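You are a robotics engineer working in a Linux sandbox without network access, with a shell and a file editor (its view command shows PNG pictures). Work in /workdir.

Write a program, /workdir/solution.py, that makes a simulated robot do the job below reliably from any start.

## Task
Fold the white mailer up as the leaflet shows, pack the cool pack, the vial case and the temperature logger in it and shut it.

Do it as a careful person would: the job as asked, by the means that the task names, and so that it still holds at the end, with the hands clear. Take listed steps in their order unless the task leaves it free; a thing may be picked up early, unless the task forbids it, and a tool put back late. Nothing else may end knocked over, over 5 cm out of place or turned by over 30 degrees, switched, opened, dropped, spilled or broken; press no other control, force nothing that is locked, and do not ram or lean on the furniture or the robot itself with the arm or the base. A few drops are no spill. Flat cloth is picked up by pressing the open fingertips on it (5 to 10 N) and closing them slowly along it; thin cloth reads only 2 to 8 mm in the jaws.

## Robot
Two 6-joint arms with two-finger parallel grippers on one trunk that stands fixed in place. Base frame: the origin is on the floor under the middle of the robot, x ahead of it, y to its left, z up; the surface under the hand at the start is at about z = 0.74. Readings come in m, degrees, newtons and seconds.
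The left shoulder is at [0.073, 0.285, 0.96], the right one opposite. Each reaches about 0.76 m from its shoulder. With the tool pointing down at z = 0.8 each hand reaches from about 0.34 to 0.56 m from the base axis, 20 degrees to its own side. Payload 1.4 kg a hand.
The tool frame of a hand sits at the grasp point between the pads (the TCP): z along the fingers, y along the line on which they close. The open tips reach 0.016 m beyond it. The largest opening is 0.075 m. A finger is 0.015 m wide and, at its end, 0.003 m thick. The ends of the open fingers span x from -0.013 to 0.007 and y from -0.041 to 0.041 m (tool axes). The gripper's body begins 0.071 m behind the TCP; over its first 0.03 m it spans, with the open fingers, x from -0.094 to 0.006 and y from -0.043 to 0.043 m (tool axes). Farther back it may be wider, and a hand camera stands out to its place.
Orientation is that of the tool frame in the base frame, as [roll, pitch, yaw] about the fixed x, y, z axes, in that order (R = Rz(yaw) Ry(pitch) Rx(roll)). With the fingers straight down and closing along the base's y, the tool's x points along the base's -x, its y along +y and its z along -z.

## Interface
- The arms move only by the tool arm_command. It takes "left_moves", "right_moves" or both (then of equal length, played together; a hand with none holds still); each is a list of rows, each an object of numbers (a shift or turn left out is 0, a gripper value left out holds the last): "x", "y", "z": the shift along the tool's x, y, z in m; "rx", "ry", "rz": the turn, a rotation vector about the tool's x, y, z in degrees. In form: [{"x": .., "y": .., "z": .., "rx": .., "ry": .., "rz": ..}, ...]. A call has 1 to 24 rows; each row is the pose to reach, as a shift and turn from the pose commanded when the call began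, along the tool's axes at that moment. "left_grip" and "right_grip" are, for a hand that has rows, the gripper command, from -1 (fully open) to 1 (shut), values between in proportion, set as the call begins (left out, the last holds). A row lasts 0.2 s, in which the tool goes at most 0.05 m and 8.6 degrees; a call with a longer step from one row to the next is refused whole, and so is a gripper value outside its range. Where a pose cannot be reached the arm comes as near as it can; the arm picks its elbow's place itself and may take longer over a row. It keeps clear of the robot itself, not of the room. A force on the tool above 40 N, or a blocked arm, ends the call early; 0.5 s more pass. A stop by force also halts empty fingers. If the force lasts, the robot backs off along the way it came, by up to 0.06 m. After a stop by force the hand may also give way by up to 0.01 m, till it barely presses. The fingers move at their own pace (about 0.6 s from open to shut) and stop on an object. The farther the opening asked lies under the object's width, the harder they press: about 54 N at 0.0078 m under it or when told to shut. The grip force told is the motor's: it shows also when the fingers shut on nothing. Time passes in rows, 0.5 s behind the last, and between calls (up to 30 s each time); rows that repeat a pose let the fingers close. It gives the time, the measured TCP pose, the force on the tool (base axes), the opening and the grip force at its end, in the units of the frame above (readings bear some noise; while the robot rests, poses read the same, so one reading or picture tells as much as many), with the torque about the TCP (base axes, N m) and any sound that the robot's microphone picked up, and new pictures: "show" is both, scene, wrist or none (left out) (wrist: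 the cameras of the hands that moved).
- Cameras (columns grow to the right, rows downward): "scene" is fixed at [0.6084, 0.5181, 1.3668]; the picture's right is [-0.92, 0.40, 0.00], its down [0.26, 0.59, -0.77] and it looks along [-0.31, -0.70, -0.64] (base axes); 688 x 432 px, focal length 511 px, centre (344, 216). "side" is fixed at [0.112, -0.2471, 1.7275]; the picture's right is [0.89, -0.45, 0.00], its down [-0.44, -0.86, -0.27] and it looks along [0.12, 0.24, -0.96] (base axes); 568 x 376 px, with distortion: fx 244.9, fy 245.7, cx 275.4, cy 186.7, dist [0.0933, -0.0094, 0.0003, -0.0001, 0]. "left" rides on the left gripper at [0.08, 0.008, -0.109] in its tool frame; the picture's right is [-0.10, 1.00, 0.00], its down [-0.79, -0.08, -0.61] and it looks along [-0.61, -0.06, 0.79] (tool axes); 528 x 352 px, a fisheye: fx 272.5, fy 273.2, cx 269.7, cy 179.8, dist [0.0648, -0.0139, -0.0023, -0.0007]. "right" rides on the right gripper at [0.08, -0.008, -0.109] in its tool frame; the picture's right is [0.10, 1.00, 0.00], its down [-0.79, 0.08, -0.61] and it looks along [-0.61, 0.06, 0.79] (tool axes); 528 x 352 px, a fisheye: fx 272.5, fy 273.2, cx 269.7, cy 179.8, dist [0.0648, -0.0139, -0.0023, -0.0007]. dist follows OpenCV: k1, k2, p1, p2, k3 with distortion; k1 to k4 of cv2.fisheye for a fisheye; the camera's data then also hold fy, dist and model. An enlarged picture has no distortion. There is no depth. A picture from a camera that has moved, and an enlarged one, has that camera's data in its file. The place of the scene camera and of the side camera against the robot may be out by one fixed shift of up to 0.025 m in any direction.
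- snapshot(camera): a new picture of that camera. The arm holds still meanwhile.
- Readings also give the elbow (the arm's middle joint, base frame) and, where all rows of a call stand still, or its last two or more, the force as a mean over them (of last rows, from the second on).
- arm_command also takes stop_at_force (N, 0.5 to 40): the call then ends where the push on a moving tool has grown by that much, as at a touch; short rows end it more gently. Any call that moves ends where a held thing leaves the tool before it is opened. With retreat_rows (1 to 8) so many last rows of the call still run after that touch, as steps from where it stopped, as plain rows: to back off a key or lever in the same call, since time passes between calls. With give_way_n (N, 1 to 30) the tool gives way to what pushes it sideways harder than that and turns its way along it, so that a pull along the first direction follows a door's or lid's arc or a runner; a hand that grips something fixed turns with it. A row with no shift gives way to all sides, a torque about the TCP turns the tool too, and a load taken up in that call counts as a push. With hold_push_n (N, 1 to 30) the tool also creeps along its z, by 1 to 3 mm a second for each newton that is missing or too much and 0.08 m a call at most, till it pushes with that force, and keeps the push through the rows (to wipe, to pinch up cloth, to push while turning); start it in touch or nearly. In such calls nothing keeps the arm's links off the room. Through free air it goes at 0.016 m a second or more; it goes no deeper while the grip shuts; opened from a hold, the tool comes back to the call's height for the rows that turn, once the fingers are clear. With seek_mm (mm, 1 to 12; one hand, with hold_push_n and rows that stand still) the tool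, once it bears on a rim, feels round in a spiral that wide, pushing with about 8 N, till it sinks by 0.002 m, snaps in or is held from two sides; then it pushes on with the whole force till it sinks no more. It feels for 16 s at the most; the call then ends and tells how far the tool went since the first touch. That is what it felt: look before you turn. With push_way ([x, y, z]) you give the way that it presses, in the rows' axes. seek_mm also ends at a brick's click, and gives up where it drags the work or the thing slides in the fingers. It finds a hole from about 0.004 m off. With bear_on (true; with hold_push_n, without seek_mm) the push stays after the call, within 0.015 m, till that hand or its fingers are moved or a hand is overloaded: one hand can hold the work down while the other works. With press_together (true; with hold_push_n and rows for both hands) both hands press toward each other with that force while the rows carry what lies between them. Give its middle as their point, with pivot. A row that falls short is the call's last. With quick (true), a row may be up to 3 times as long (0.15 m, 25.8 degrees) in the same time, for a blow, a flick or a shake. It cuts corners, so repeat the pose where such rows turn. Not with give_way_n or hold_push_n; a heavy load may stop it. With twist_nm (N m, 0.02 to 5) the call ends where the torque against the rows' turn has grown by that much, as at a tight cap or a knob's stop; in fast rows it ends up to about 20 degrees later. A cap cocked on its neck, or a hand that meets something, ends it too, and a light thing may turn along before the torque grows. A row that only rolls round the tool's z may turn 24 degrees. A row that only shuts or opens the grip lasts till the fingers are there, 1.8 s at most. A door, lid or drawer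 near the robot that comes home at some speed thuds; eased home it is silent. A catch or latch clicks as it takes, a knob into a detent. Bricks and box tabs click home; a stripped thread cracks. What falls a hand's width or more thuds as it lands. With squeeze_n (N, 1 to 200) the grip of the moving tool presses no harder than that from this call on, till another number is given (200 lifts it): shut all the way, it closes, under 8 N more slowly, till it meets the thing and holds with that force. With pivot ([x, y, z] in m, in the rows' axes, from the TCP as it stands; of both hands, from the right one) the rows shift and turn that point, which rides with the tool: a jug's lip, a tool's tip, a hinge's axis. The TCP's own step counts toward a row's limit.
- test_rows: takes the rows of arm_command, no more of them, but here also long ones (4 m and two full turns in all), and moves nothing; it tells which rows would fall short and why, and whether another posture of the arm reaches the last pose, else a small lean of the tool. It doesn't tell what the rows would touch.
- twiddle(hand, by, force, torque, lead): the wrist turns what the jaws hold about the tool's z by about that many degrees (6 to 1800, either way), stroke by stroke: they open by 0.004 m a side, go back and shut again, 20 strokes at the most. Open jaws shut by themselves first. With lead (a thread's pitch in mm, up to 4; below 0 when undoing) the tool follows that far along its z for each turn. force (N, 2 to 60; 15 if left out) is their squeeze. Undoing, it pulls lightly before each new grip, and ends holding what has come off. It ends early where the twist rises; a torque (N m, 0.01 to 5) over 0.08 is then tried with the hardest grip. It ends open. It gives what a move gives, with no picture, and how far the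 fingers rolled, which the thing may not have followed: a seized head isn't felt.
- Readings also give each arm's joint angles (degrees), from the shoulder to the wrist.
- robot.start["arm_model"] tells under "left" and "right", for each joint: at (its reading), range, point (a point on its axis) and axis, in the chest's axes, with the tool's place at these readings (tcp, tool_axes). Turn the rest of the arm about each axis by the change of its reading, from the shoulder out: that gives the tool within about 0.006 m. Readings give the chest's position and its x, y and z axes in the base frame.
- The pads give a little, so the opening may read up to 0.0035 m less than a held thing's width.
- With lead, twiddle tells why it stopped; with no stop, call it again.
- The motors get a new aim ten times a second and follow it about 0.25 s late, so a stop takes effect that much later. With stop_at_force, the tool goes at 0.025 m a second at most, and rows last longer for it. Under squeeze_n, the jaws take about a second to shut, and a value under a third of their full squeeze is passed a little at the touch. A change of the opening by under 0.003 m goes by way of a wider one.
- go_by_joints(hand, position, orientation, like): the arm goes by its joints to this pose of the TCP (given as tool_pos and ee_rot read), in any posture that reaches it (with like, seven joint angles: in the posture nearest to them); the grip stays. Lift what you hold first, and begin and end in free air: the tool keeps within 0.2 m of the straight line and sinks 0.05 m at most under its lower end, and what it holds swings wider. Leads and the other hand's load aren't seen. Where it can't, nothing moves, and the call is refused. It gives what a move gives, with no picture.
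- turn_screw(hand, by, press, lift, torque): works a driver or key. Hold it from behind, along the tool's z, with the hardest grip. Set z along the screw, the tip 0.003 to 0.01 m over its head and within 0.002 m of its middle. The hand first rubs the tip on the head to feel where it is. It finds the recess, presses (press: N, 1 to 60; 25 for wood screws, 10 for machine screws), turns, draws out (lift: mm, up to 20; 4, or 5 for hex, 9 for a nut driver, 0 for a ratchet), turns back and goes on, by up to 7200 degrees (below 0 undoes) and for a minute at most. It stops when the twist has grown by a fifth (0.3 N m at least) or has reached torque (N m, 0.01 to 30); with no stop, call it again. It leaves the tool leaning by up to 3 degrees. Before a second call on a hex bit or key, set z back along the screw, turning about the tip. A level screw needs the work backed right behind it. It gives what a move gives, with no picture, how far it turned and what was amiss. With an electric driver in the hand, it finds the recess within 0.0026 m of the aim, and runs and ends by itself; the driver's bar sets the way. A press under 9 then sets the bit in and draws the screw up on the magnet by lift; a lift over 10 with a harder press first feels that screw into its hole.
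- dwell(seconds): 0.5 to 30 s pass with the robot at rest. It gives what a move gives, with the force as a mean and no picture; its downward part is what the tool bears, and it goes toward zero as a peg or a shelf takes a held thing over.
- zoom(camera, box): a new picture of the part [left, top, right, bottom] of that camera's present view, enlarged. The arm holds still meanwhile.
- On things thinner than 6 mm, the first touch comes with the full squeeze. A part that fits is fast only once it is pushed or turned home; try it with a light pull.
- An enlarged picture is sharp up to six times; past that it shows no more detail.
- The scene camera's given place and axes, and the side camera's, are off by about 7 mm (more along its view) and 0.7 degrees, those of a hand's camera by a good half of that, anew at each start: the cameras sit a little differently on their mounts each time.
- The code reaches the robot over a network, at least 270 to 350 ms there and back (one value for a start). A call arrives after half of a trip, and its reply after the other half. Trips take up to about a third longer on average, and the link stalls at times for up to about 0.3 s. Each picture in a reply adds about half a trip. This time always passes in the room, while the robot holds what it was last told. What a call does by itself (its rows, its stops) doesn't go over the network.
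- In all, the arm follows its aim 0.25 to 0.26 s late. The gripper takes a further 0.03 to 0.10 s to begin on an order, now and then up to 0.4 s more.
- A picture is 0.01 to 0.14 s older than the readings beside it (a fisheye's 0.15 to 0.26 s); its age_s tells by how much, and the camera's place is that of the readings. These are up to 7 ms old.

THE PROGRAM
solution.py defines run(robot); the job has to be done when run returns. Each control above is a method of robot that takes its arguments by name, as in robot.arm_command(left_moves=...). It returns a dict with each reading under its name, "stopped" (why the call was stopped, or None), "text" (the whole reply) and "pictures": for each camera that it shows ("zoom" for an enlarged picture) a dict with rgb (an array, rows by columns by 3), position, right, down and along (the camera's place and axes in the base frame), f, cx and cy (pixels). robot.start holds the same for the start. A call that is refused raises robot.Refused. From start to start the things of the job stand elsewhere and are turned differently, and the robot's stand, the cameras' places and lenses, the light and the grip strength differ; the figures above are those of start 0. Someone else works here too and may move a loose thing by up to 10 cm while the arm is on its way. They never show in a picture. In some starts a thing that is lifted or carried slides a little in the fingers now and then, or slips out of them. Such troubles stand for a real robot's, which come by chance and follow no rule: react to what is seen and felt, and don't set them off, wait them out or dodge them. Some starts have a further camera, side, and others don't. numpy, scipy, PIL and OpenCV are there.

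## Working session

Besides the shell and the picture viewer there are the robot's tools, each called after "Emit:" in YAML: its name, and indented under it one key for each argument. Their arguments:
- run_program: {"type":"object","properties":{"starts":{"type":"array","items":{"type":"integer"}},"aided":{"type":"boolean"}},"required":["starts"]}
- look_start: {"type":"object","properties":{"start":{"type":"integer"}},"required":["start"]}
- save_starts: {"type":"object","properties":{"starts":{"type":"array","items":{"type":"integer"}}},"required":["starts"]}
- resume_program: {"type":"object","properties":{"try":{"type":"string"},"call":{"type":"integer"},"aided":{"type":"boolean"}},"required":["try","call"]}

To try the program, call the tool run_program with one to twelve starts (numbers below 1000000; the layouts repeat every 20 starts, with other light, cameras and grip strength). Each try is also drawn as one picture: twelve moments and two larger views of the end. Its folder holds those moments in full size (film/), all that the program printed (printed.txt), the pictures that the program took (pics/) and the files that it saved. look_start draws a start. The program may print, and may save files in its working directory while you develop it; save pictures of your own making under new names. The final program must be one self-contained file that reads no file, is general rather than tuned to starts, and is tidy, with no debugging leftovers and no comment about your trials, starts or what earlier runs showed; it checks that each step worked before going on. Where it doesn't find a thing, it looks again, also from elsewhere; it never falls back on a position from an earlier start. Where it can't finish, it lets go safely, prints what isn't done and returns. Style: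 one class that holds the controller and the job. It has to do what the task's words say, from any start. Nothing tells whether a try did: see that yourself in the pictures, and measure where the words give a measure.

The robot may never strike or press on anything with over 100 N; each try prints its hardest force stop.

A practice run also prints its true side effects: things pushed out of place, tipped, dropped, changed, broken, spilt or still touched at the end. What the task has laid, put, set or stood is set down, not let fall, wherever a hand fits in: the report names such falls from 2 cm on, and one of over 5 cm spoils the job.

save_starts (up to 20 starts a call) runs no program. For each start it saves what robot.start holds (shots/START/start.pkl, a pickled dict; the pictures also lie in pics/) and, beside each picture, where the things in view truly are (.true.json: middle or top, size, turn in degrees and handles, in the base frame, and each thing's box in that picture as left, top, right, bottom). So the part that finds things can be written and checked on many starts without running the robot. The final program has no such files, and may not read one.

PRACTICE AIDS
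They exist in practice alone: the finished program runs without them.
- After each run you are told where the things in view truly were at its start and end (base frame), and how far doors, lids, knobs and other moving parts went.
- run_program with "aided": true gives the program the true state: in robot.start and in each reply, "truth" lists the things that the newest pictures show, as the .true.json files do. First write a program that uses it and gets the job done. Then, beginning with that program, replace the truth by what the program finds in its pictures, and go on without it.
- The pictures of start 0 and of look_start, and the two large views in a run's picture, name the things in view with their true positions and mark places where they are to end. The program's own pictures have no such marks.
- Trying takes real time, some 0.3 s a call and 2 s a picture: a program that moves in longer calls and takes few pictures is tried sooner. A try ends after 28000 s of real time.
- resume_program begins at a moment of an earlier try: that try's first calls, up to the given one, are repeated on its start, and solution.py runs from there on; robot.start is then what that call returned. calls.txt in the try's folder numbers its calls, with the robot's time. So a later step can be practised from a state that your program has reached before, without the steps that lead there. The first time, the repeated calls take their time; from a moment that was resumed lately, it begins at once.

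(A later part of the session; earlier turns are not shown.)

```bash
cd /workdir; cat src/f_job.py src/z_run.py; cat ed.py; cat build.sh
```

```text
    # ------------------------------------------------------------ the job

    def achieve(self, goal, done, expected, station, *action, tries=4):
        """Repeats an action, with a new look after each try, until its goal is seen to be reached."""
        for self.attempt in range(tries):
            if done():
                return
            try:
                self.bring_to(station)
                action[0](*action[1:])
            except (RuntimeError, self.robot.Refused) as trouble:
                print(f"Trying again for {goal}: {trouble}")
                self.clear_hands()
            self.look(expected)
        if not done():
            raise RuntimeError(f"gave up on {goal}")

    def beyond(self, angle, *names):
        return lambda: all(self.angles[name] >= angle for name in names)

    def side_angle(self, hand):
        return sum(self.angles[f"{hand} {name}"] for name in ("wall", "top", "inner"))

    def is_locked(self, hand):
        return self.side_angle(hand) > 245 and self.angles[hand + " wall"] > 82

    def prepare(self):
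        self.survey()
        flat = self.station(288, farthest=360)
        self.make_room(flat)
        self.look()
        self.bring_to(flat)
        self.calibrate(self.tour(CLOSE_UPS))

    def lift_lid(self):
        def attempt():
            prying = self.angles["right wing"] < 7 or tried[-2:] == [self.raise_lid] * 2
            tried.append(self.pry_wing if prying else self.raise_lid)
            tried[-1]()

        tried = []
        self.achieve("a lifted lid", self.beyond(30, "back"), {"back": 42, "right wing": 12},
                     self.station(288, farthest=360), attempt, tries=8)

    def pry_walls(self):
        self.achieve("a lifted front wall", self.beyond(4.5, "front"), {"front": 7}, self.station(0, 130, 402),
                     self.pry_front, tries=6)
        for hand in HANDS:
            self.achieve(f"a lifted {hand} side", lambda: self.side_angle(hand) > 9, {hand + " inner": 15},
                         self.station(farthest=402), self.pry_side, hand, tries=6)

    def raise_walls(self):
        for wall, station, action in (("front", self.station(farthest=402), self.fold_front),
                                      ("back", self.station(205), self.fold_back)):
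            expected = {wall: 88, f"left {wall} ear": -35, f"right {wall} ear": -35, "lid": self.angles["lid"]}
            self.achieve(f"an upright {wall} wall", self.beyond(80, wall), expected, station, action)

    def turn_ears(self):
        for hand in HANDS[::-1]:
            ears = [f"{hand} {wall} ear" for wall in WALLS]
            self.achieve(f"turned-in {hand} ears", self.beyond(EAR_ANGLE, *ears), dict.fromkeys([*ears, *WALLS], 85),
                         self.station(188), self.holding, self.fold_ears, hand)

    def lock_sides(self):
        for hand in HANDS:
            expected = dict.fromkeys([f"{hand} wall", f"{hand} top", f"{hand} inner", *WALLS], 88)
            self.achieve(f"a locked {hand} side", lambda: self.is_locked(hand), expected, self.station(),
                         self.holding, self.fold_side, hand)

    def pack_all(self):
        for name in SLOTS:
            self.achieve(f"a packed {name}", lambda: name in self.packed, {}, self.station(), self.pack, name, tries=6)

    def turn_flaps(self):
        for hand in HANDS:
            self.achieve(f"a folded {hand} wing", self.beyond(82, hand + " wing"), {hand + " wing": 88}, self.station(),
                         self.holding, self.fold_wing, hand)
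        self.achieve("a folded tuck flap", self.beyond(42, "tuck"), {"tuck": 50, "lid": self.angles["lid"]},
                     self.station(), self.holding, self.fold_tuck, "right")

    def shut(self):
        self.achieve("a shut lid", lambda: self.angles["back"] + self.angles["lid"] > 170, {"lid": 90, "tuck": 88},
                     self.station(), self.shut_lid, "right")

    def do_job(self):
        steps = {"making room": self.prepare, "lifting the lid": self.lift_lid, "lifting the walls' edges": self.pry_walls,
                 "raising the front and back walls": self.raise_walls, "turning the ears in": self.turn_ears,
                 "locking the side walls": self.lock_sides, "packing": self.pack_all,
                 "folding the wings and the tuck flap": self.turn_flaps, "shutting the lid": self.shut}
        for number, step in enumerate(steps.values()):
            try:
                step()
            except (RuntimeError, self.robot.Refused) as trouble:
                print(f"Stopped: {trouble}. Not done: {', '.join(list(steps)[number:])}.")
                self.clear_hands()
                return
        self.play({hand: [self.home(hand)] for hand in HANDS})
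        print("The mailer is folded, packed and shut.")


def run(robot):
    Packer(robot).do_job()
def sub(f,a,b,c=1):
    f='/workdir/'+(f if '/' in f or f.startswith(('dev','check')) else 'src/'+f); s=open(f).read(); assert a in s,(f,a[:80]); assert c!=1 or s.count(a)==1,('many',f,a[:80]); open(f,'w').write(s.replace(a,b))
def cut(f,a,b,new):
    """replace from the start of a up to (not including) b"""
    f='/workdir/'+(f if '/' in f or f.startswith(('dev','check')) else 'src/'+f); s=open(f).read(); i=s.index(a); j=s.index(b,i+len(a)) if b else len(s); open(f,'w').write(s[:i]+new+s[j:])
#!/bin/bash
cat /workdir/src/[a-z]_*.py > /workdir/main.py
```

```bash
cd /workdir; cat src/d_items.py
```

```text
    # ------------------------------------------------------------ carrying the things

    def reachable(self, hand, tool):
        """Whether the hand can take this pose clear of the robot's plate, the table, the leaflet and the mailer."""
        balls, radius = apply(tool, HAND_BALLS[:, :3]), HAND_BALLS[:, 3]
        to_plate = np.linalg.norm(balls - np.clip(balls, *PLATFORM), axis=1) - 14
        to_leaflet = (self.far - balls[:, 0]) * cos(LEAFLET_LEAN) + (balls[:, 2] - TABLE) * sin(LEAFLET_LEAN)
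        to_left = np.maximum(self.left + 20 - balls[:, 1], np.where(balls[:, 0] < self.far - 200, 99, 0))
        if (np.min([to_plate, to_leaflet, to_left, balls[:, 2] - TABLE - 10], 0) - radius).min() < 14:
            return False
        if self.angles["back"] > 60 and self.attempt < 4:  # brushing the soft lid is the last resort
            balls = unapply(self.box, balls)
            if min((np.linalg.norm(balls - np.clip(balls, *block), axis=1) - radius).min() for block in ERECTED) < 6:
                return False
        arm = self.arms[hand]
        joints, miss = solve_joints(arm, tool, arm.rest)
        return miss < 1 and spare_turn(arm, joints) > 4 and joints[2] > 0.62

    def workable(self, hand, tool):
        return all(self.reachable(hand, shifted) for shifted in (tool, hovering(tool)))

    def can_take(self, hand, name, grasp):
        """Whether the hand can take this grasp, and there is room for its fingers."""
        tool = on_table(self.items[name]) @ grasp.tool
        fingers = apply(tool, grid([-12, 5], np.array([-1, 1]) * (grasp.opening / 2 + 4), [14]))
        crowded = any((np.abs(unapply(on_table(place), fingers))[:, :2] < ITEMS[other].size[:2] / 2 + 2).all(1).any()
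                      for other, place in self.items.items() if other != name and other not in self.packed)
        return not crowded and self.workable(hand, tool)

    def choose_grasp(self, hand, name, grasps):
        return next((grasp for grasp in grasps if self.can_take(hand, name, grasp)), None)

    def travel(self, hand, tool):
        """Takes the open hand over the table to a pose, and looks from there."""
        goal, now = Way(tool, NO_PUSH, FINGERTIP), self.arms[hand].way
        path = [self.shifted(hand, max(0, TABLE + HOVER - now.pose[2, 3]) * UP), goal]
        joints, _ = solve_joints(self.arms[hand], tool, self.arms[hand].rest)
        if self.angles["back"] > 60:
            path.insert(1, self.beside_lid(hand))
        elif abs(joints[5] - self.arms[hand].joints[5]) > 2.4:  # the short way round would pass the wrist's stop
            path.insert(1, self.way(hand, (380, 300, 110), tilt(15, 0), -U, frame=WORLD))
        return self.take_views({hand: path})[0]

    def sight_near(self, view, name):
        """Notes the thing's place from a close picture and tells how far that is from where it was thought."""
        before = self.items[name]
        sightings = [(np.linalg.norm(s.place[:2] - before[:2]), s) for saturation in (115, 80, 45)  # glare pales it
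                     for s in sight_item(view, ITEMS[name], saturation) if saturation > 100 or s.distance < 250]
        distance, seen = min(sightings, key=lambda pair: pair[0] + 10 * pair[1].miss, default=(np.inf, None))
        if distance < 200:
            self.items[name] = np.array([*seen.place[:2], before[2] + (seen.place[2] - before[2] + 90) % 180 - 90])
        return distance

    def seek_item(self, name):
        """Looks for a thing all over the table, from more places if it isn't seen at first."""
        self.items.pop(name, None)
        for stops in (SURVEY[:1], SURVEY[1:4], SEARCH):
            self.clear_hands()
            self.find_items(self.tour(stops), [name])
            if name in self.items:
                return
        raise RuntimeError(f"the {name} can't be found")

    def hand_for(self, name):
        return "left" if self.items[name][1] > 0 else "right"

    def step_aside(self, hand):
        self.move(hand, *self.detour(hand), self.way(hand, (340, 280, 160), -UP, -U, frame=WORLD))

    def pick(self, hand, name, grasps):
        """Looks at the thing from close by and lifts it. Gives the grasp, or None if none suits."""
        for _ in range(5):
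            self.step_aside(OTHER[hand])
            grasp = self.choose_grasp(hand, name, grasps)
            if grasp is None:
                return None
            hover = hovering(on_table(self.items[name]) @ grasp.tool)
            moved = self.sight_near(self.travel(hand, hover), name)
            if moved > 200:
                self.seek_item(name)
            grasp = self.choose_grasp(hand, name, grasps) if moved < 25 else None
            if grasp is None or apart(hover, on_table(self.items[name]) @ grasp.tool)[1] > 25:
                continue
            way = Way(on_table(self.items[name]) @ grasp.tool, NO_PUSH, FINGERTIP)
            self.move(hand, self.shifted(hand, 28 * UP, way), width=grasp.opening, hold=1)
            self.move(hand, way, step=12, hold=1)
            self.move(hand, way, width=0, hold=5, squeeze_n=ITEM_SQUEEZE)
            self.load = hand, name, grasp
            if self.has_load():
                self.move(hand, self.shifted(hand, CARRY * UP), step=15)
                return grasp
            self.release(hand, OPEN)
        raise RuntimeError(f"the {name} can't be gripped")

    def has_load(self):
        hand, _, grasp = self.load
        return abs(self.opening(hand) - grasp.width - 2) < 8

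    def release(self, hand, width, leaving=HOVER * UP):
        self.load = None
        self.move(hand, self.shifted(hand, 0 * UP), width=width, hold=3, squeeze_n=200)
        self.move(hand, self.shifted(hand, leaving), step=25)

    def set_down(self, way, width, leaving=HOVER * UP, over=12):
        hand, name, _ = self.load
        if not self.has_load():
            raise RuntimeError(f"the {name} has slipped out of the fingers")
        self.move(hand, self.shifted(hand, over * UP, way), step=20)
        self.move(hand, way._replace(force=-2 * UP), step=8, hold=1)
        self.release(hand, width, leaving)

    def put_back(self):
        """Returns a thing to where it lay, or notes that it is lost."""
        hand, name, grasp = self.load
        if not self.has_load():
            self.load = None
            del self.items[name]
            return
        way = Way(on_table(self.items[name]) @ grasp.tool, NO_PUSH, FINGERTIP)
        height = 88 if self.angles["front"] > 60 else CARRY
        rise = way.pose[2, 3] + height - self.arms[hand].way.pose[2, 3]
        self.move(hand, self.shifted(hand, rise * UP), *self.detour(hand, way.pose), self.shifted(hand, height * UP, way),
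                  step=25)
        self.set_down(way, grasp.opening)

    def work_area(self, goal):
        """For each spot of the map, how far it is from what the blank and the hands will sweep over."""
        outline = np.vstack([panel.outline for panel in PANELS.values()])
        outline, last = np.c_[outline, np.zeros(len(outline))], np.array([WORK_X + 10, goal[1], 0])
        return distances([np.vstack([apply(on_table(place), outline) for place in np.linspace(*ends, 8)])
                          for ends in ((self.place, goal), (goal + (-10, 15, 4), last + (0, 15, 4)),
                                       (goal - (10, 15, 4), last - (0, 15, 4)))]
                         + [apply(on_table(goal), grid([130, 265], [-260, 0], [0])),
                            apply(on_table(last), grid([-65, 90], [-360, 360], [0]))])

    def parking_places(self, hand, name, area):
        """Free places beside the work, the handiest first."""
        spots = grid(MAP_X, MAP_Y)[((area > 50) & (self.room > 48)).ravel()]
        for other, place in self.items.items():
            if other != name and other not in self.packed:
                spots = spots[np.linalg.norm(spots - place[:2], axis=1) > 100]
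        cost = (np.linalg.norm(spots - (450, 400 * SIDE[hand]), axis=1)
                + 0.5 * np.linalg.norm(spots - self.items[name][:2], axis=1))
        spots = spots[np.argsort(cost)]
        spots = spots[np.sort(np.unique(spots // 25, axis=0, return_index=True)[1])[:60]]
        outward = np.degrees(np.arctan2(*(spots - self.arms[hand].points[0, :2]).T[::-1]))
        places = [np.array([*spot, yaw + twist]) for spot, yaw in zip(spots, outward) for twist in (0, 180, 30, 210, -30, 150)]
        return [place for place in places if margin(name, place, area) > 13]

    def plan_parking(self, name, places):
        """A grasp and a place to carry the thing to, where possible one from which it can be packed."""
        hand = self.hand_for(name)
        grasps = list(itertools.islice((g for g in any_grasps(name) if self.can_take(hand, name, g)), 0, 48, 4))
        handy = (place for place in places
                 if any(self.workable(hand, on_table(place) @ grasp.tool) for grasp in packing_grasps(name)))
        return next(((grasp, place) for place in itertools.chain(handy, places) for grasp in grasps
                     if self.workable(hand, on_table(place) @ grasp.tool)), None) if grasps else None

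    def park(self, name, area):
        """Takes a thing to a free place outside an area."""
        hand = self.hand_for(name)
        places = self.parking_places(hand, name, area)
        if not places:
            raise RuntimeError(f"there is no free place for the {name}")
        plan = self.plan_parking(name, places)
        if plan is None or self.attempt % 4 == 3:
            self.drag(hand, name, places)
        elif self.pick(hand, name, [plan[0]]):
            grasp, place = plan
            way = Way(on_table(place) @ grasp.tool, NO_PUSH, FINGERTIP)
            self.move(hand, self.shifted(hand, CARRY * UP, way), step=25)
            self.items[name] = place
            self.set_down(way, grasp.opening)
        if self.sight_near(self.take_views({hand: [self.arms[hand].way]})[0], name) > 200:
            self.seek_item(name)

    def drag(self, hand, name, places):
        """Presses on a thing that can't be gripped where it lies, and draws it some way toward one of these places."""
        def on_top(z, x, shift=NO_PUSH):
            spot = np.array([*self.items[name][:2], ITEMS[name].size[2] + 2]) + shift
            return self.way(hand, spot * [1, SIDE[hand], 1], z, x, -DRAG_PUSH * UP, frame=WORLD)

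        pulls = [unit([*(place - self.items[name])[:2] + 0.01, 0]) for place in places]
        others = [place[:2] - self.items[name][:2] for other, place in self.items.items() if other != name]
        pull = next((pull for pull in pulls if all(np.linalg.norm(to - DRAG * pull[:2]) > 80 for to in others)), pulls[0])
        stances = ((tilt(front, out), x) for front in (0, -20, 20, -35, 35) for out in (0, 20, -20) for x in (-U, V, -V))
        z, x = next(((z, x) for z, x in stances if all(self.workable(hand, on_top(z, x, shift).pose)
                                                       for shift in (NO_PUSH, DRAG * pull))), (None, None))
        if z is None:
            raise RuntimeError(f"there is no way to move the {name}")
        self.step_aside(OTHER[hand])
        if self.sight_near(self.travel(hand, hovering(on_top(z, x).pose)), name) < 25:
            self.bear(hand, on_top(z, x), 0, 35)
            self.move(hand, on_top(z, x, DRAG * pull), step=10, hold=1)
            self.move(hand, *self.lifting(hand, HOVER))
            self.items[name][:2] += DRAG * pull[:2]

    def clear_hands(self):
        """Sets down what is carried, lets go, backs both hands off along their fingers and lifts them."""
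        def try_to(action, *arguments, **options):
            try:
                action(*arguments, **options)
            except (RuntimeError, self.robot.Refused) as trouble:
                print("While letting go:", trouble)

        if self.load:
            try_to(self.put_back)
        self.load = None
        busy = [hand for hand, arm in self.arms.items() if arm.way.pose[2, 3] < TABLE + 100 or arm.width < OPEN]
        for hand in busy:
            try_to(self.move, hand, Way(self.measured(hand), NO_PUSH, FINGERTIP), hold=2, squeeze_n=200,
                   width=min(OPEN, self.opening(hand) + 20))
        for hand in busy:
            fingers = self.arms[hand].way.pose[:3, 2]
            try_to(self.move, hand, self.shifted(hand, 50 * UP - 30 * fingers + 8 * SIDE[hand] * V))

    def make_room(self, goal):
        """Moves the things that lie where the blank and the hands will be."""
        area = self.work_area(goal)
        for _ in range(14):
            for name in set(ITEMS) - set(self.items):
                self.seek_item(name)
            names = [name for name in ITEMS if margin(name, self.items[name], area) < 4]
            if not names:
                return
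            try:
                names.sort(key=lambda name: -abs(self.items[name][1]))
                self.park(names[self.attempt // 2 % len(names)], area)
            except (RuntimeError, self.robot.Refused) as trouble:
                print("Trying again:", trouble)
                self.attempt += 1
                self.clear_hands()
        raise RuntimeError("the things can't be moved out of the way")

    # ------------------------------------------------------------ sliding the mailer

    def slide(self, goal):
        """Slides the mailer toward a place. Each hand presses on the card, or grips its side wall if that's finished."""
        start, box = self.place.copy(), self.box
        shift = np.array([*(goal[:2] - start[:2]), np.clip((goal[2] - start[2] + 180) % 360 - 180, -40, 40)])
        gripping = [hand for hand in HANDS if self.is_locked(hand)]

        def touching(hand, share, height, force):
            moved, side = on_table(start + share * shift), SIDE[hand]
            if hand in gripping:
                way = self.gripping(hand, -10, 38 + 1.3 * height, 9.6, 30)
                return Way(moved @ np.linalg.inv(box) @ way.pose, 0.4 * force, way.point)
            walled = max(self.angles[wall] for wall in WALLS) > 60
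            spot = (0, 135 * side) if walled else 82 * ray(90 * side - start[2] - shift[2] / 2)
            point = (apply(moved, (*spot, 6 + height)) - TABLE * UP) * [1, side, 1]
            return self.way(hand, point, tilt(np.interp(point[0], [240, 330], [0, 16]), 34), V, force, frame=WORLD)

        def together(*steps):
            return {hand: [touching(hand, *step) for step in steps] for hand in HANDS}

        wide, push = {hand: 40 * (hand in gripping) for hand in HANDS}, -SLIDE_PUSH * UP
        self.play(together((0, 50, NO_PUSH)), wide, squeeze_n=200)
        self.play(together((0, 12, NO_PUSH)), hold=1)
        self.play(together((0, 0, NO_PUSH), (0, 0, push)), step=7, hold=1)
        if gripping:
            self.play(together((0, 0, push)), dict.fromkeys(HANDS, 0), hold=4, squeeze_n=30)
        paths = together(*((share, 0, push) for share in (0, 0.25, 0.5, 0.75, 1)))
        for hand, path in paths.items():
            pull = path[-1].pose[:3, 3] - path[0].pose[:3, 3]
            pull *= 0.5 * abs(path[0].force[2]) / max(np.linalg.norm(pull), 6)
            paths[hand] = [way._replace(force=way.force + pull) for way in path]
        self.play(paths, step=11, hold=1)
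        rest = {hand: Way(self.measured(hand), NO_PUSH, FINGERTIP) for hand in HANDS}
        if gripping:
            self.play({hand: [rest[hand]] for hand in HANDS}, wide, hold=3, squeeze_n=200)
        self.play({hand: [rest[hand], self.shifted(hand, 55 * UP, rest[hand])] for hand in HANDS})
        self.place = start + shift

    def station(self, behind=0, before=0, farthest=WORK_X):
        """The place for a step that needs so much room behind the base's middle and so much table before it."""
        return np.array([max(min(farthest, self.far - behind), self.near + before), min(0, self.left - 445), 0])

    def bring_to(self, goal):
        """Slides the mailer until it lies at the goal, unless a leaning side or lid leaves nothing to hold it by."""
        for count in range(7):
            self.place[2] = (self.place[2] + 180) % 360 - 180
            leaning = self.angles["lid"] > 20 or any(15 < self.angles[hand + " wall"] < 80 for hand in HANDS)
            slack = np.array([10, 20, 4]) * (1.6 if count > 3 or all(map(self.is_locked, HANDS)) else 1)
            if leaning or (np.abs(self.place - goal) < slack).all():
                return
            self.slide(goal)
            self.look()
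        raise RuntimeError("the mailer doesn't slide into place")
```

```bash
cd /workdir; cat src/c_control.py
```

```text
# ---------------------------------------------------------------- the controller and the job

WORLD = on_table((0, 0, 0))
WORK_X = 395.0  # both hands reach every fold while the base's middle lies here
MAP_STEP = 5.0
MAP_X, MAP_Y = np.arange(100, 900, MAP_STEP), np.arange(-600, 600, MAP_STEP)
NO_PUSH = np.zeros(3)
LEAFLET_LEAN = 22
HOVER, CARRY = 65.0, 28.0  # heights for looking at a thing and for carrying it over the others
ITEM_SQUEEZE = 20
SLIDE_PUSH = 7.0
DRAG, DRAG_PUSH = 65.0, 5.0
# Fingertip places over the table, with the tool's z and x: for an overview, and leaning as the folds do.
SURVEY = (((290, 150, 200), tilt(0, 0), -U),
          ((380, 140, 170), tilt(0, 8), V),
          ((420, 200, 220), tilt(14, 0), -U),
          ((400, 290, 190), tilt(0, -10), -U * 0.3 - V),
          ((330, 130, 120), tilt(0, 20), V - U))
SEARCH = (((270, 330, 170), tilt(0, 0), -U),
          ((330, 380, 190), tilt(0, -12), -V),
          ((500, 340, 180), tilt(22, 0), -U),
          ((480, 160, 180), tilt(20, 10), V - U))
CLOSE_UPS = (((350, 140, 70), tilt(0, 0), -U),
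             ((400, 120, 90), tilt(28, 40), -U),
             ((440, 130, 70), tilt(0, 52), -U),
             ((370, 110, 80), tilt(5, 35), V),
             ((340, 120, 80), tilt(28, 18), V))
# Where the hands' cameras watch the mailer from, what they aim at, and the share of its edges that has to be found.
LOOKOUTS = (((-130, 200, 235), (10, 60, 22), 0.45), ((-185, 150, 250), (10, 50, 40), 0.4),
            ((-70, 270, 270), (15, 50, 30), 0.3))


def hovering(tool):
    """The pose above a grasp from which the camera sees the thing and what lies round it."""
    return pose(HOVER * UP - 45 * tool[:3, 2] * (1, 1, 0)) @ tool


def distances(shapes):
    """For each spot of the map, how far it is from the hulls of these sets of points."""
    clear = np.ones((len(MAP_X), len(MAP_Y)), np.uint8)
    for shape in shapes:
        cells = np.round((shape[:, [1, 0]] - [MAP_Y[0], MAP_X[0]]) / MAP_STEP).astype(np.int32)
        cv2.fillConvexPoly(clear, cv2.convexHull(cells), 0)
    return MAP_STEP * cv2.distanceTransform(clear, cv2.DIST_L2, 5)


def margin(name, place, area):
    """How far a thing that lies at this place keeps out of an area, given as a map of distances."""
    cells = (item_corners(ITEMS[name].size, place)[:, :2] - [MAP_X[0], MAP_Y[0]]) / MAP_STEP
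    cells = np.clip(np.round(cells).astype(int), 0, np.array(area.shape) - 1)
    return area[cells[:, 0], cells[:, 1]].min()


class Packer:
    """Drives both arms and does the job. A step that fails raises RuntimeError."""

    def __init__(self, robot):
        self.robot = robot
        self.reply = robot.start
        self.arms = {hand: make_arm(robot.start, hand) for hand in HANDS}
        for hand, arm in self.arms.items():
            arm.rest = solve_joints(arm, pose((380, 300 * SIDE[hand], 830), axes(-UP, -U)), arm.joints)[0]
        self.place = np.zeros(3)  # x, y and yaw of the mailer
        self.angles = dict.fromkeys(HINGES, 0.0)
        self.items = {}  # x, y and yaw of each thing that lies on the table
        self.blank_sightings = []  # a list of camera poses for each place in which the flat blank has lain
        self.fingertips = {hand: [] for hand in HANDS}
        self.room, self.near, self.far, self.left = None, -np.inf, np.inf, np.inf  # the free table
        self.packed = set()
        self.adrift = set(HANDS)
        self.load = None  # hand, name and grasp while a thing is carried
        self.attempt = 0  # how often the present step has been tried
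        self.clicked = False  # whether a tab was heard to go home

    # ------------------------------------------------------------ moving

    @property
    def box(self):
        return on_table(self.place)

    def way(self, hand, position, z, x, force=NO_PUSH, finger=None, width=0.0, frame=None):
        """A waypoint of the fingertips in the mailer's frame, mirrored so that v > 0 is the hand's own side.

        With finger, it is the pad of the finger on that side that is placed, for jaws open by width.
        """
        frame = self.box if frame is None else frame
        mirror = np.array([1, SIDE[hand], 1])
        rotation = axes(mirror * z, mirror * x)
        across = 0 if finger is None else np.sign(rotation[:, 1] @ (mirror * finger)) * width / 2
        point = FINGERTIP + across * V
        return Way(frame @ pose(mirror * position - rotation @ point, rotation),
                   frame[:3, :3] @ (mirror * force), point)

    def measured(self, hand):
        arm, joints = self.arms[hand], read_joints(self.reply, hand)
        return tool_pose(arm, joints - FLEX * (arm.sent - joints))

    def tip(self, hand, tool=None):
        """Where the last waypoint's point has got to, or lies for this tool pose, in the mirrored mailer frame."""
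        tool = self.measured(hand) if tool is None else tool
        return unapply(self.box, apply(tool, self.arms[hand].way.point)) * [1, SIDE[hand], 1]

    def opening(self, hand):
        return 1000 * self.reply[hand + "_gripper_width"]

    def softness(self, hand, direction):
        """By how many mm the pushing point gives way along a direction for each newton."""
        arm = self.arms[hand]
        direction = self.box[:3, :3] @ (direction * [1, SIDE[hand], 1])
        return np.sum((levers(arm, arm.joints, arm.way.point) @ direction) ** 2 * (1 + FLEX) / STIFFNESS)

    def plan(self, paths, step, twist, hold):
        """Cuts the hands' paths into rows; a row holds waypoint, joints and command of each hand."""
        now, rows = {hand: self.arms[hand].way for hand in paths}, []
        for leg in range(max(map(len, paths.values()))):
            goal, count = {hand: path[min(leg, len(path) - 1)] for hand, path in paths.items()}, 1
            for hand in paths:
                distance, angle = apart(now[hand].pose, goal[hand].pose)
                load = np.linalg.norm(now[hand].force - goal[hand].force)
                count = max(count, int(np.ceil(max((distance + 4 * load) / step, (angle + 1.3 * load) / twist))))
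            rows += [{hand: between(now[hand], goal[hand], (k + 1) / count) for hand in paths} for k in range(count)]
            now = goal
        for hand in paths:
            arm = self.arms[hand]
            joints = arm.joints
            for row in rows:
                way = row[hand]
                joints, miss = solve_joints(arm, way.pose, joints)
                if miss > 8 or spare_turn(arm, joints) < -8:
                    raise RuntimeError(f"the {hand} hand can't reach that far")
                give = levers(arm, joints + arm.errors[:6], way.point) @ way.force * (1 + FLEX) / STIFFNESS
                row[hand] = way, joints, np.clip(joints + give, *(arm.limits + [0.01, -0.01]).T)
        return rows + [rows[-1]] * hold

    def next_rows(self, rows):
        """Takes one call's rows from the list, with more put in where the command would step too far."""
        sent, taken = {hand: self.arms[hand].sent for hand in rows[0]}, []
        while rows and len(taken) < 24:
            row = rows[0]
            steps = [apart(*(chain(self.arms[hand], joints)[0] for joints in (sent[hand], row[hand][2])))
                     for hand in row]
            excess = np.max(np.array(steps) / [48, 8.3])
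            if excess > 1:
                row = {hand: (way, joints, sent[hand] + (goal - sent[hand]) * 0.85 / excess)
                       for hand, (way, joints, goal) in row.items()}
            else:
                rows.pop(0)
            taken.append(row)
            sent = {hand: row[hand][2] for hand in row}
        return taken

    def send(self, rows, options):
        moves = {}
        for hand in rows[0]:
            arm = self.arms[hand]
            origin = np.linalg.inv(chain(arm, arm.sent)[0])
            shifts = [origin @ chain(arm, row[hand][2])[0] for row in rows]
            moves[hand + "_moves"] = [
                dict(zip(("x", "y", "z", "rx", "ry", "rz"),
                         np.r_[shift[:3, 3] / 1000, np.degrees(rotvec(shift[:3, :3]))].tolist())) for shift in shifts]
        self.reply = self.robot.arm_command(**moves, **options)
        self.clicked |= "click" in str(self.reply.get("heard"))
        for hand, (way, joints, sent) in rows[-1].items():
            self.arms[hand].way, self.arms[hand].joints, self.arms[hand].sent = way, joints, sent

    def play(self, paths, widths=None, step=30, twist=7, hold=0, show=None, **options):
        """Moves the hands along their paths together. The jaws set out for their widths at the start."""
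        rows = self.plan(paths, step, twist, hold)
        for hand, width in (widths or {}).items():
            self.arms[hand].width = width
            options[hand + "_grip"] = float(np.clip(1 - 2 * width / OPEN, -1, 1))
        restarts = 0
        while rows:
            taken = self.next_rows(rows)
            self.send(taken, {**options, "show": show} if show and not rows else options)
            stopped = self.reply["stopped"]
            short = [hand for hand in paths if f"{hand} hand out of reach" in self.reply["text"]]
            for hand in HANDS if stopped else short:
                self.arms[hand].sent = read_joints(self.reply, hand)
                self.adrift.add(hand)
            if stopped and "left the tool" in stopped and not self.load and restarts < 3:
                restarts += 1  # springy card sets this stop off as well
                rows = taken[int(stopped.split("row ")[1].split()[0]) - 1:] + rows
                for hand in paths:
                    if 20 < self.arms[hand].width < OPEN - 5:
                        options[hand + "_grip"] = float(max(1 - 2 * (self.opening(hand) + 3.5) / OPEN, -1))
                for hand in set(HANDS) - set(paths):
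                    self.play({hand: [self.arms[hand].way]})
            elif stopped or short:
                for hand in HANDS if stopped else short:
                    arm = self.arms[hand]
                    arm.joints, arm.way = arm.sent, Way(self.measured(hand), NO_PUSH, arm.way.point)
                raise RuntimeError(stopped or f"the {short[0]} hand fell short of its pose")

    def anchor(self):
        """Commands the poses that are read, since a stop leaves the commands that all shifts count from unknown."""
        for hand in HANDS:
            if hand in self.adrift:
                self.arms[hand].sent = read_joints(self.reply, hand)
                self.reply = self.robot.go_by_joints(
                    hand=hand, position=list(self.reply[hand + "_tool_pos"]), orientation=list(self.reply[hand + "_ee_rot"]),
                    like=list(self.reply[hand + "_joint angles"]))
                self.adrift.remove(hand)

    def move(self, hand, *path, width=None, **options):
        self.play({hand: path}, None if width is None else {hand: width}, **options)

    def shifted(self, hand, shift, way=None):
        """The hand's waypoint without its push, shifted in the base frame."""
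        way = way or self.arms[hand].way
        return Way(pose(shift) @ way.pose, NO_PUSH, way.point)

    def settle(self, hand, way, along=(1, 1, 1), within=0.7):
        """Goes to a waypoint and makes up for what friction leaves along these axes."""
        self.move(hand, way, hold=1)
        for _ in range(2):
            miss = (apply(way.pose, way.point) - apply(self.measured(hand), way.point)) * along
            if np.linalg.norm(miss) > within:
                self.move(hand, self.shifted(hand, 0.8 * miss)._replace(force=way.force), hold=1)

    def lifting(self, hand, height):
        return [self.shifted(hand, 0 * UP), self.shifted(hand, height * UP)]

    def nearby(self, nearest):
        """A frame at the mailer, or as near to it as leaves both hands room, square to the robot."""
        return on_table((*np.clip(self.place[:2], (nearest, -130), (430, 70)), 0))

    def home(self, hand):
        return self.way(hand, (-70, 250, 150), -UP, V - U, frame=self.nearby(370))

    def beside_lid(self, hand):
        return self.way(hand, (0, 270, 110), tilt(15, 0), -U, frame=self.nearby(380))

    def detour(self, hand, *tools):
        """The waypoint that leads round the upright lid, if the hand or one of these poses lies beyond it."""
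        beyond = any(unapply(self.box, tool[:3, 3])[0] > 45 for tool in (self.arms[hand].way.pose, *tools))
        return [self.beside_lid(hand)] if beyond and self.angles["back"] > 60 else []

    # ------------------------------------------------------------ looking

    def aimed(self, hand, eye, target):
        """The waypoint at which the hand's camera sits at eye and sees the target above the fingers."""
        rotation = axes(np.array(target, float) - eye, -UP) @ turn(V, np.radians(21))
        return self.way(hand, eye + rotation @ (-81, 0, 125), rotation[:, 2], rotation[:, 0], frame=self.nearby(290))

    def view(self, hand):
        arm, joints = self.arms[hand], read_joints(self.reply, hand)
        return make_view(self.reply["pictures"][hand], hand, joints, tool_pose(arm, joints) @ camera_mount(arm))

    def take_views(self, paths):
        self.play(paths, dict.fromkeys(paths, OPEN), step=45, twist=8, hold=2, show="wrist")
        views = [self.view(hand) for hand in paths]
        self.anchor()
        return views

    def tour(self, stops):
        """Pictures of both hands from each of these fingertip places and leans over the table."""
        views = []
        for position, z, x in stops:
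            ways = {hand: self.way(hand, position, z, x, frame=WORLD) for hand in HANDS}
            views += self.take_views({hand: [*self.detour(hand, way.pose), way] for hand, way in ways.items()})
        return views

    def sight_blank(self, view, place):
        """The camera's pose against the flat blank, with a matrix that weighs an error in that pose."""
        place, _ = search_mailer([view], place, self.angles, 40, 9)
        fit = fit_mailer([view], place, self.angles, 1e-3, {}, (20, 6), (10, 8, 6, 4, 3, 3, 2, 2))
        if fit.met < 50 or fit.share < 0.5:
            return None
        spread = 0.2 * fit.covariance[3:, 3:] + np.diag([0.8] * 3 + [0.17] * 3) ** 2
        return SimpleNamespace(hand=view.hand, joints=view.joints, weight=np.linalg.inv(np.linalg.cholesky(spread)),
                               camera=np.linalg.inv(on_table(place)) @ fit.cameras[0])

    def calibrate(self, views):
        """Fits the errors of both arms, and the blank's place, to all pictures of the flat blank, if it's seen."""
        sightings = [s for s in (self.sight_blank(view, self.place) for view in views) if s]
        if min(sum(s.hand == hand for s in sightings) for hand in HANDS) < 2:
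            return False
        self.blank_sightings.append((self.place, sightings))
        tips = {}
        for view in views:
            guesses = project(view, fingertip_points(), self.arms[view.hand].mount)
            self.fingertips[view.hand].append([find_fingertip(view, guess) for guess in guesses])
            tips[view.hand] = sight_lines(view, np.ma.median(np.ma.masked_invalid(self.fingertips[view.hand]), 0)
                                          .filled(np.nan))
        count = len(ARM_SPREAD)

        def misses(x):
            result = []
            for hand, errors in zip(HANDS, x[:2 * count].reshape(2, -1)):
                self.arms[hand].errors = errors * ARM_SPREAD
                lines = unapply(camera_mount(self.arms[hand]), fingertip_points())
                lines /= np.linalg.norm(lines, axis=1, keepdims=True)
                result += [errors, np.nan_to_num(lines - tips[hand]).ravel() / 0.001]
            for place, (_, group) in zip(x[2 * count:].reshape(-1, 3), self.blank_sightings):
                for seen in group:
                    arm = self.arms[seen.hand]
                    miss = np.linalg.inv(on_table(place) @ seen.camera) @ tool_pose(arm, seen.joints) @ camera_mount(arm)
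                    miss = seen.weight @ np.r_[miss[:3, 3], np.degrees(rotvec(miss[:3, :3]))]
                    result.append(miss / (1 + miss @ miss / 40) ** 0.25)
            return np.concatenate(result)

        first = [self.arms[hand].errors / ARM_SPREAD for hand in HANDS] + [place for place, _ in self.blank_sightings]
        best = least_squares(misses, np.concatenate(first), method="lm", ftol=1e-4).x
        misses(best)
        self.place = best[-3:]
        for view in views:
            view.camera = tool_pose(self.arms[view.hand], view.joints) @ camera_mount(self.arms[view.hand])
        for arm in self.arms.values():
            arm.way = arm.way._replace(pose=tool_pose(arm, arm.joints))
        return True

    def find_items(self, views, names):
        """Takes for each thing the sighting that most views agree on."""
        for name in names:
            sightings = [s for view in views for s in sight_item(view, ITEMS[name]) if s.place[1] < self.left]
            if sightings:
                weights = np.array([1 / (1 + s.miss ** 2) / s.distance ** 2 for s in sightings])
                places = np.array([s.place for s in sightings])
                agree = np.linalg.norm(places[:, None, :2] - places[:, :2], axis=2) < 25
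                self.items[name] = places[np.argmax(agree @ weights + weights)]

    def map_table(self, views):
        """Maps how much free table there is round each spot, and where it ends in front, behind and on the left."""
        cells = grid(MAP_X, MAP_Y, [TABLE]).reshape(len(MAP_X), len(MAP_Y), 3)
        free = np.any([sample(view.card, project(view, cells)) < -0.5 for view in views], 0)
        covered = panel_at(unapply(self.box, cells)) >= 0
        for place in self.items.values():
            covered |= np.linalg.norm(cells[..., :2] - place[:2], axis=2) < 45
        free = (free | cv2.dilate(covered.astype(np.uint8), np.ones((5, 5))).astype(bool)).astype(np.uint8)
        free = cv2.morphologyEx(free, cv2.MORPH_CLOSE, np.ones((3, 3)))
        barred = MAP_X[free[:, np.abs(MAP_Y) < 140].mean(1) < 0.85]
        self.near = barred[barred < self.place[0]].max(initial=MAP_X[0])
        self.far = barred[barred > self.place[0] + 100].min(initial=MAP_X[-1])
        barred = MAP_Y[free[(MAP_X > max(self.near + 20, 230)) & (MAP_X < self.far - 20)].mean(0) < 0.88]
        self.left = barred[barred > 330].min(initial=MAP_Y[-1])
        free[:, MAP_Y >= self.left - 15] = 0
        self.room = MAP_STEP * cv2.distanceTransform(np.pad(free, 1), cv2.DIST_L2, 5)[1:-1, 1:-1]

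    def survey(self):
        """Finds the blank, the things and the free table, and calibrates the arms."""
        self.anchor()
        views = []
        for stops in (SURVEY, SEARCH):
            views += self.tour(stops)
            self.place, _ = search_mailer(views[:4] if stops is SURVEY else views, (400, 0, 0), self.angles, 260, 180)
            if self.calibrate(views):
                break
        else:
            raise RuntimeError("the flat mailer can't be found")
        self.find_items(views, ITEMS)
        self.map_table(views)

    def look(self, expected=None):
        """Finds the mailer's place and shape. The expected angles are tried beside those last seen."""
        views, expected = [], expected or {}
        fewest = 2 * len(LOOKOUTS) if expected.get("lid", 0) > 80 else 2  # a shut box shows few edges to one view
        for eye, target, share in LOOKOUTS:
            views += self.take_views({hand: [*self.detour(hand), self.aimed(hand, eye, target)] for hand in HANDS})
            for view in views[-2:]:
                add_evidence(view, self.place, self.near, self.far)
            if len(views) < fewest:
                continue
            fit = self.fit_state(views, expected)
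            if fit.share > share:
                self.place, self.angles = fit.place, fit.angles
                for hand, wall in itertools.product(filter(self.is_locked, HANDS), WALLS):
                    self.angles[f"{hand} {wall} ear"] = 90.0  # hidden inside the wall
                self.packed |= {name for name in ITEMS if any(self.is_inside(view, ITEMS[name]) for view in views)}
                return
            expected = {**self.angles, **expected}
        raise RuntimeError("the mailer's shape can't be made out")

    def is_inside(self, view, item):
        """Whether the picture shows a thing between the finished side walls."""
        outlines = [unapply(self.box, on_level(view, outline, 3 + item.size[2]))[:, :2].astype(np.float32)
                    for outline in colour_patches(view, item)]
        return all(map(self.is_locked, HANDS)) and any(
            (np.abs(outline).max(0) < (62, 92)).all() and cv2.contourArea(cv2.convexHull(outline)) > 400
            for outline in outlines)

    def fit_state(self, views, expected):
        guesses = [self.angles, {**self.angles, **expected}]
        if all(abs(self.angles[name] - angle) < 20 for name, angle in expected.items()):
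            guesses.pop()
        fixed = {f"{hand} {part}" for hand in filter(self.is_locked, HANDS) for part in LOCKED_SIDE if part != "wall"}
        least = {name: min(self.angles[name], 90) - 25 for name in ("tuck", "left wing", "right wing")}
        return max((fit_shape(views, self.place, guess, expected, fixed, least) for guess in guesses),
                   key=lambda fit: fit.score)
```

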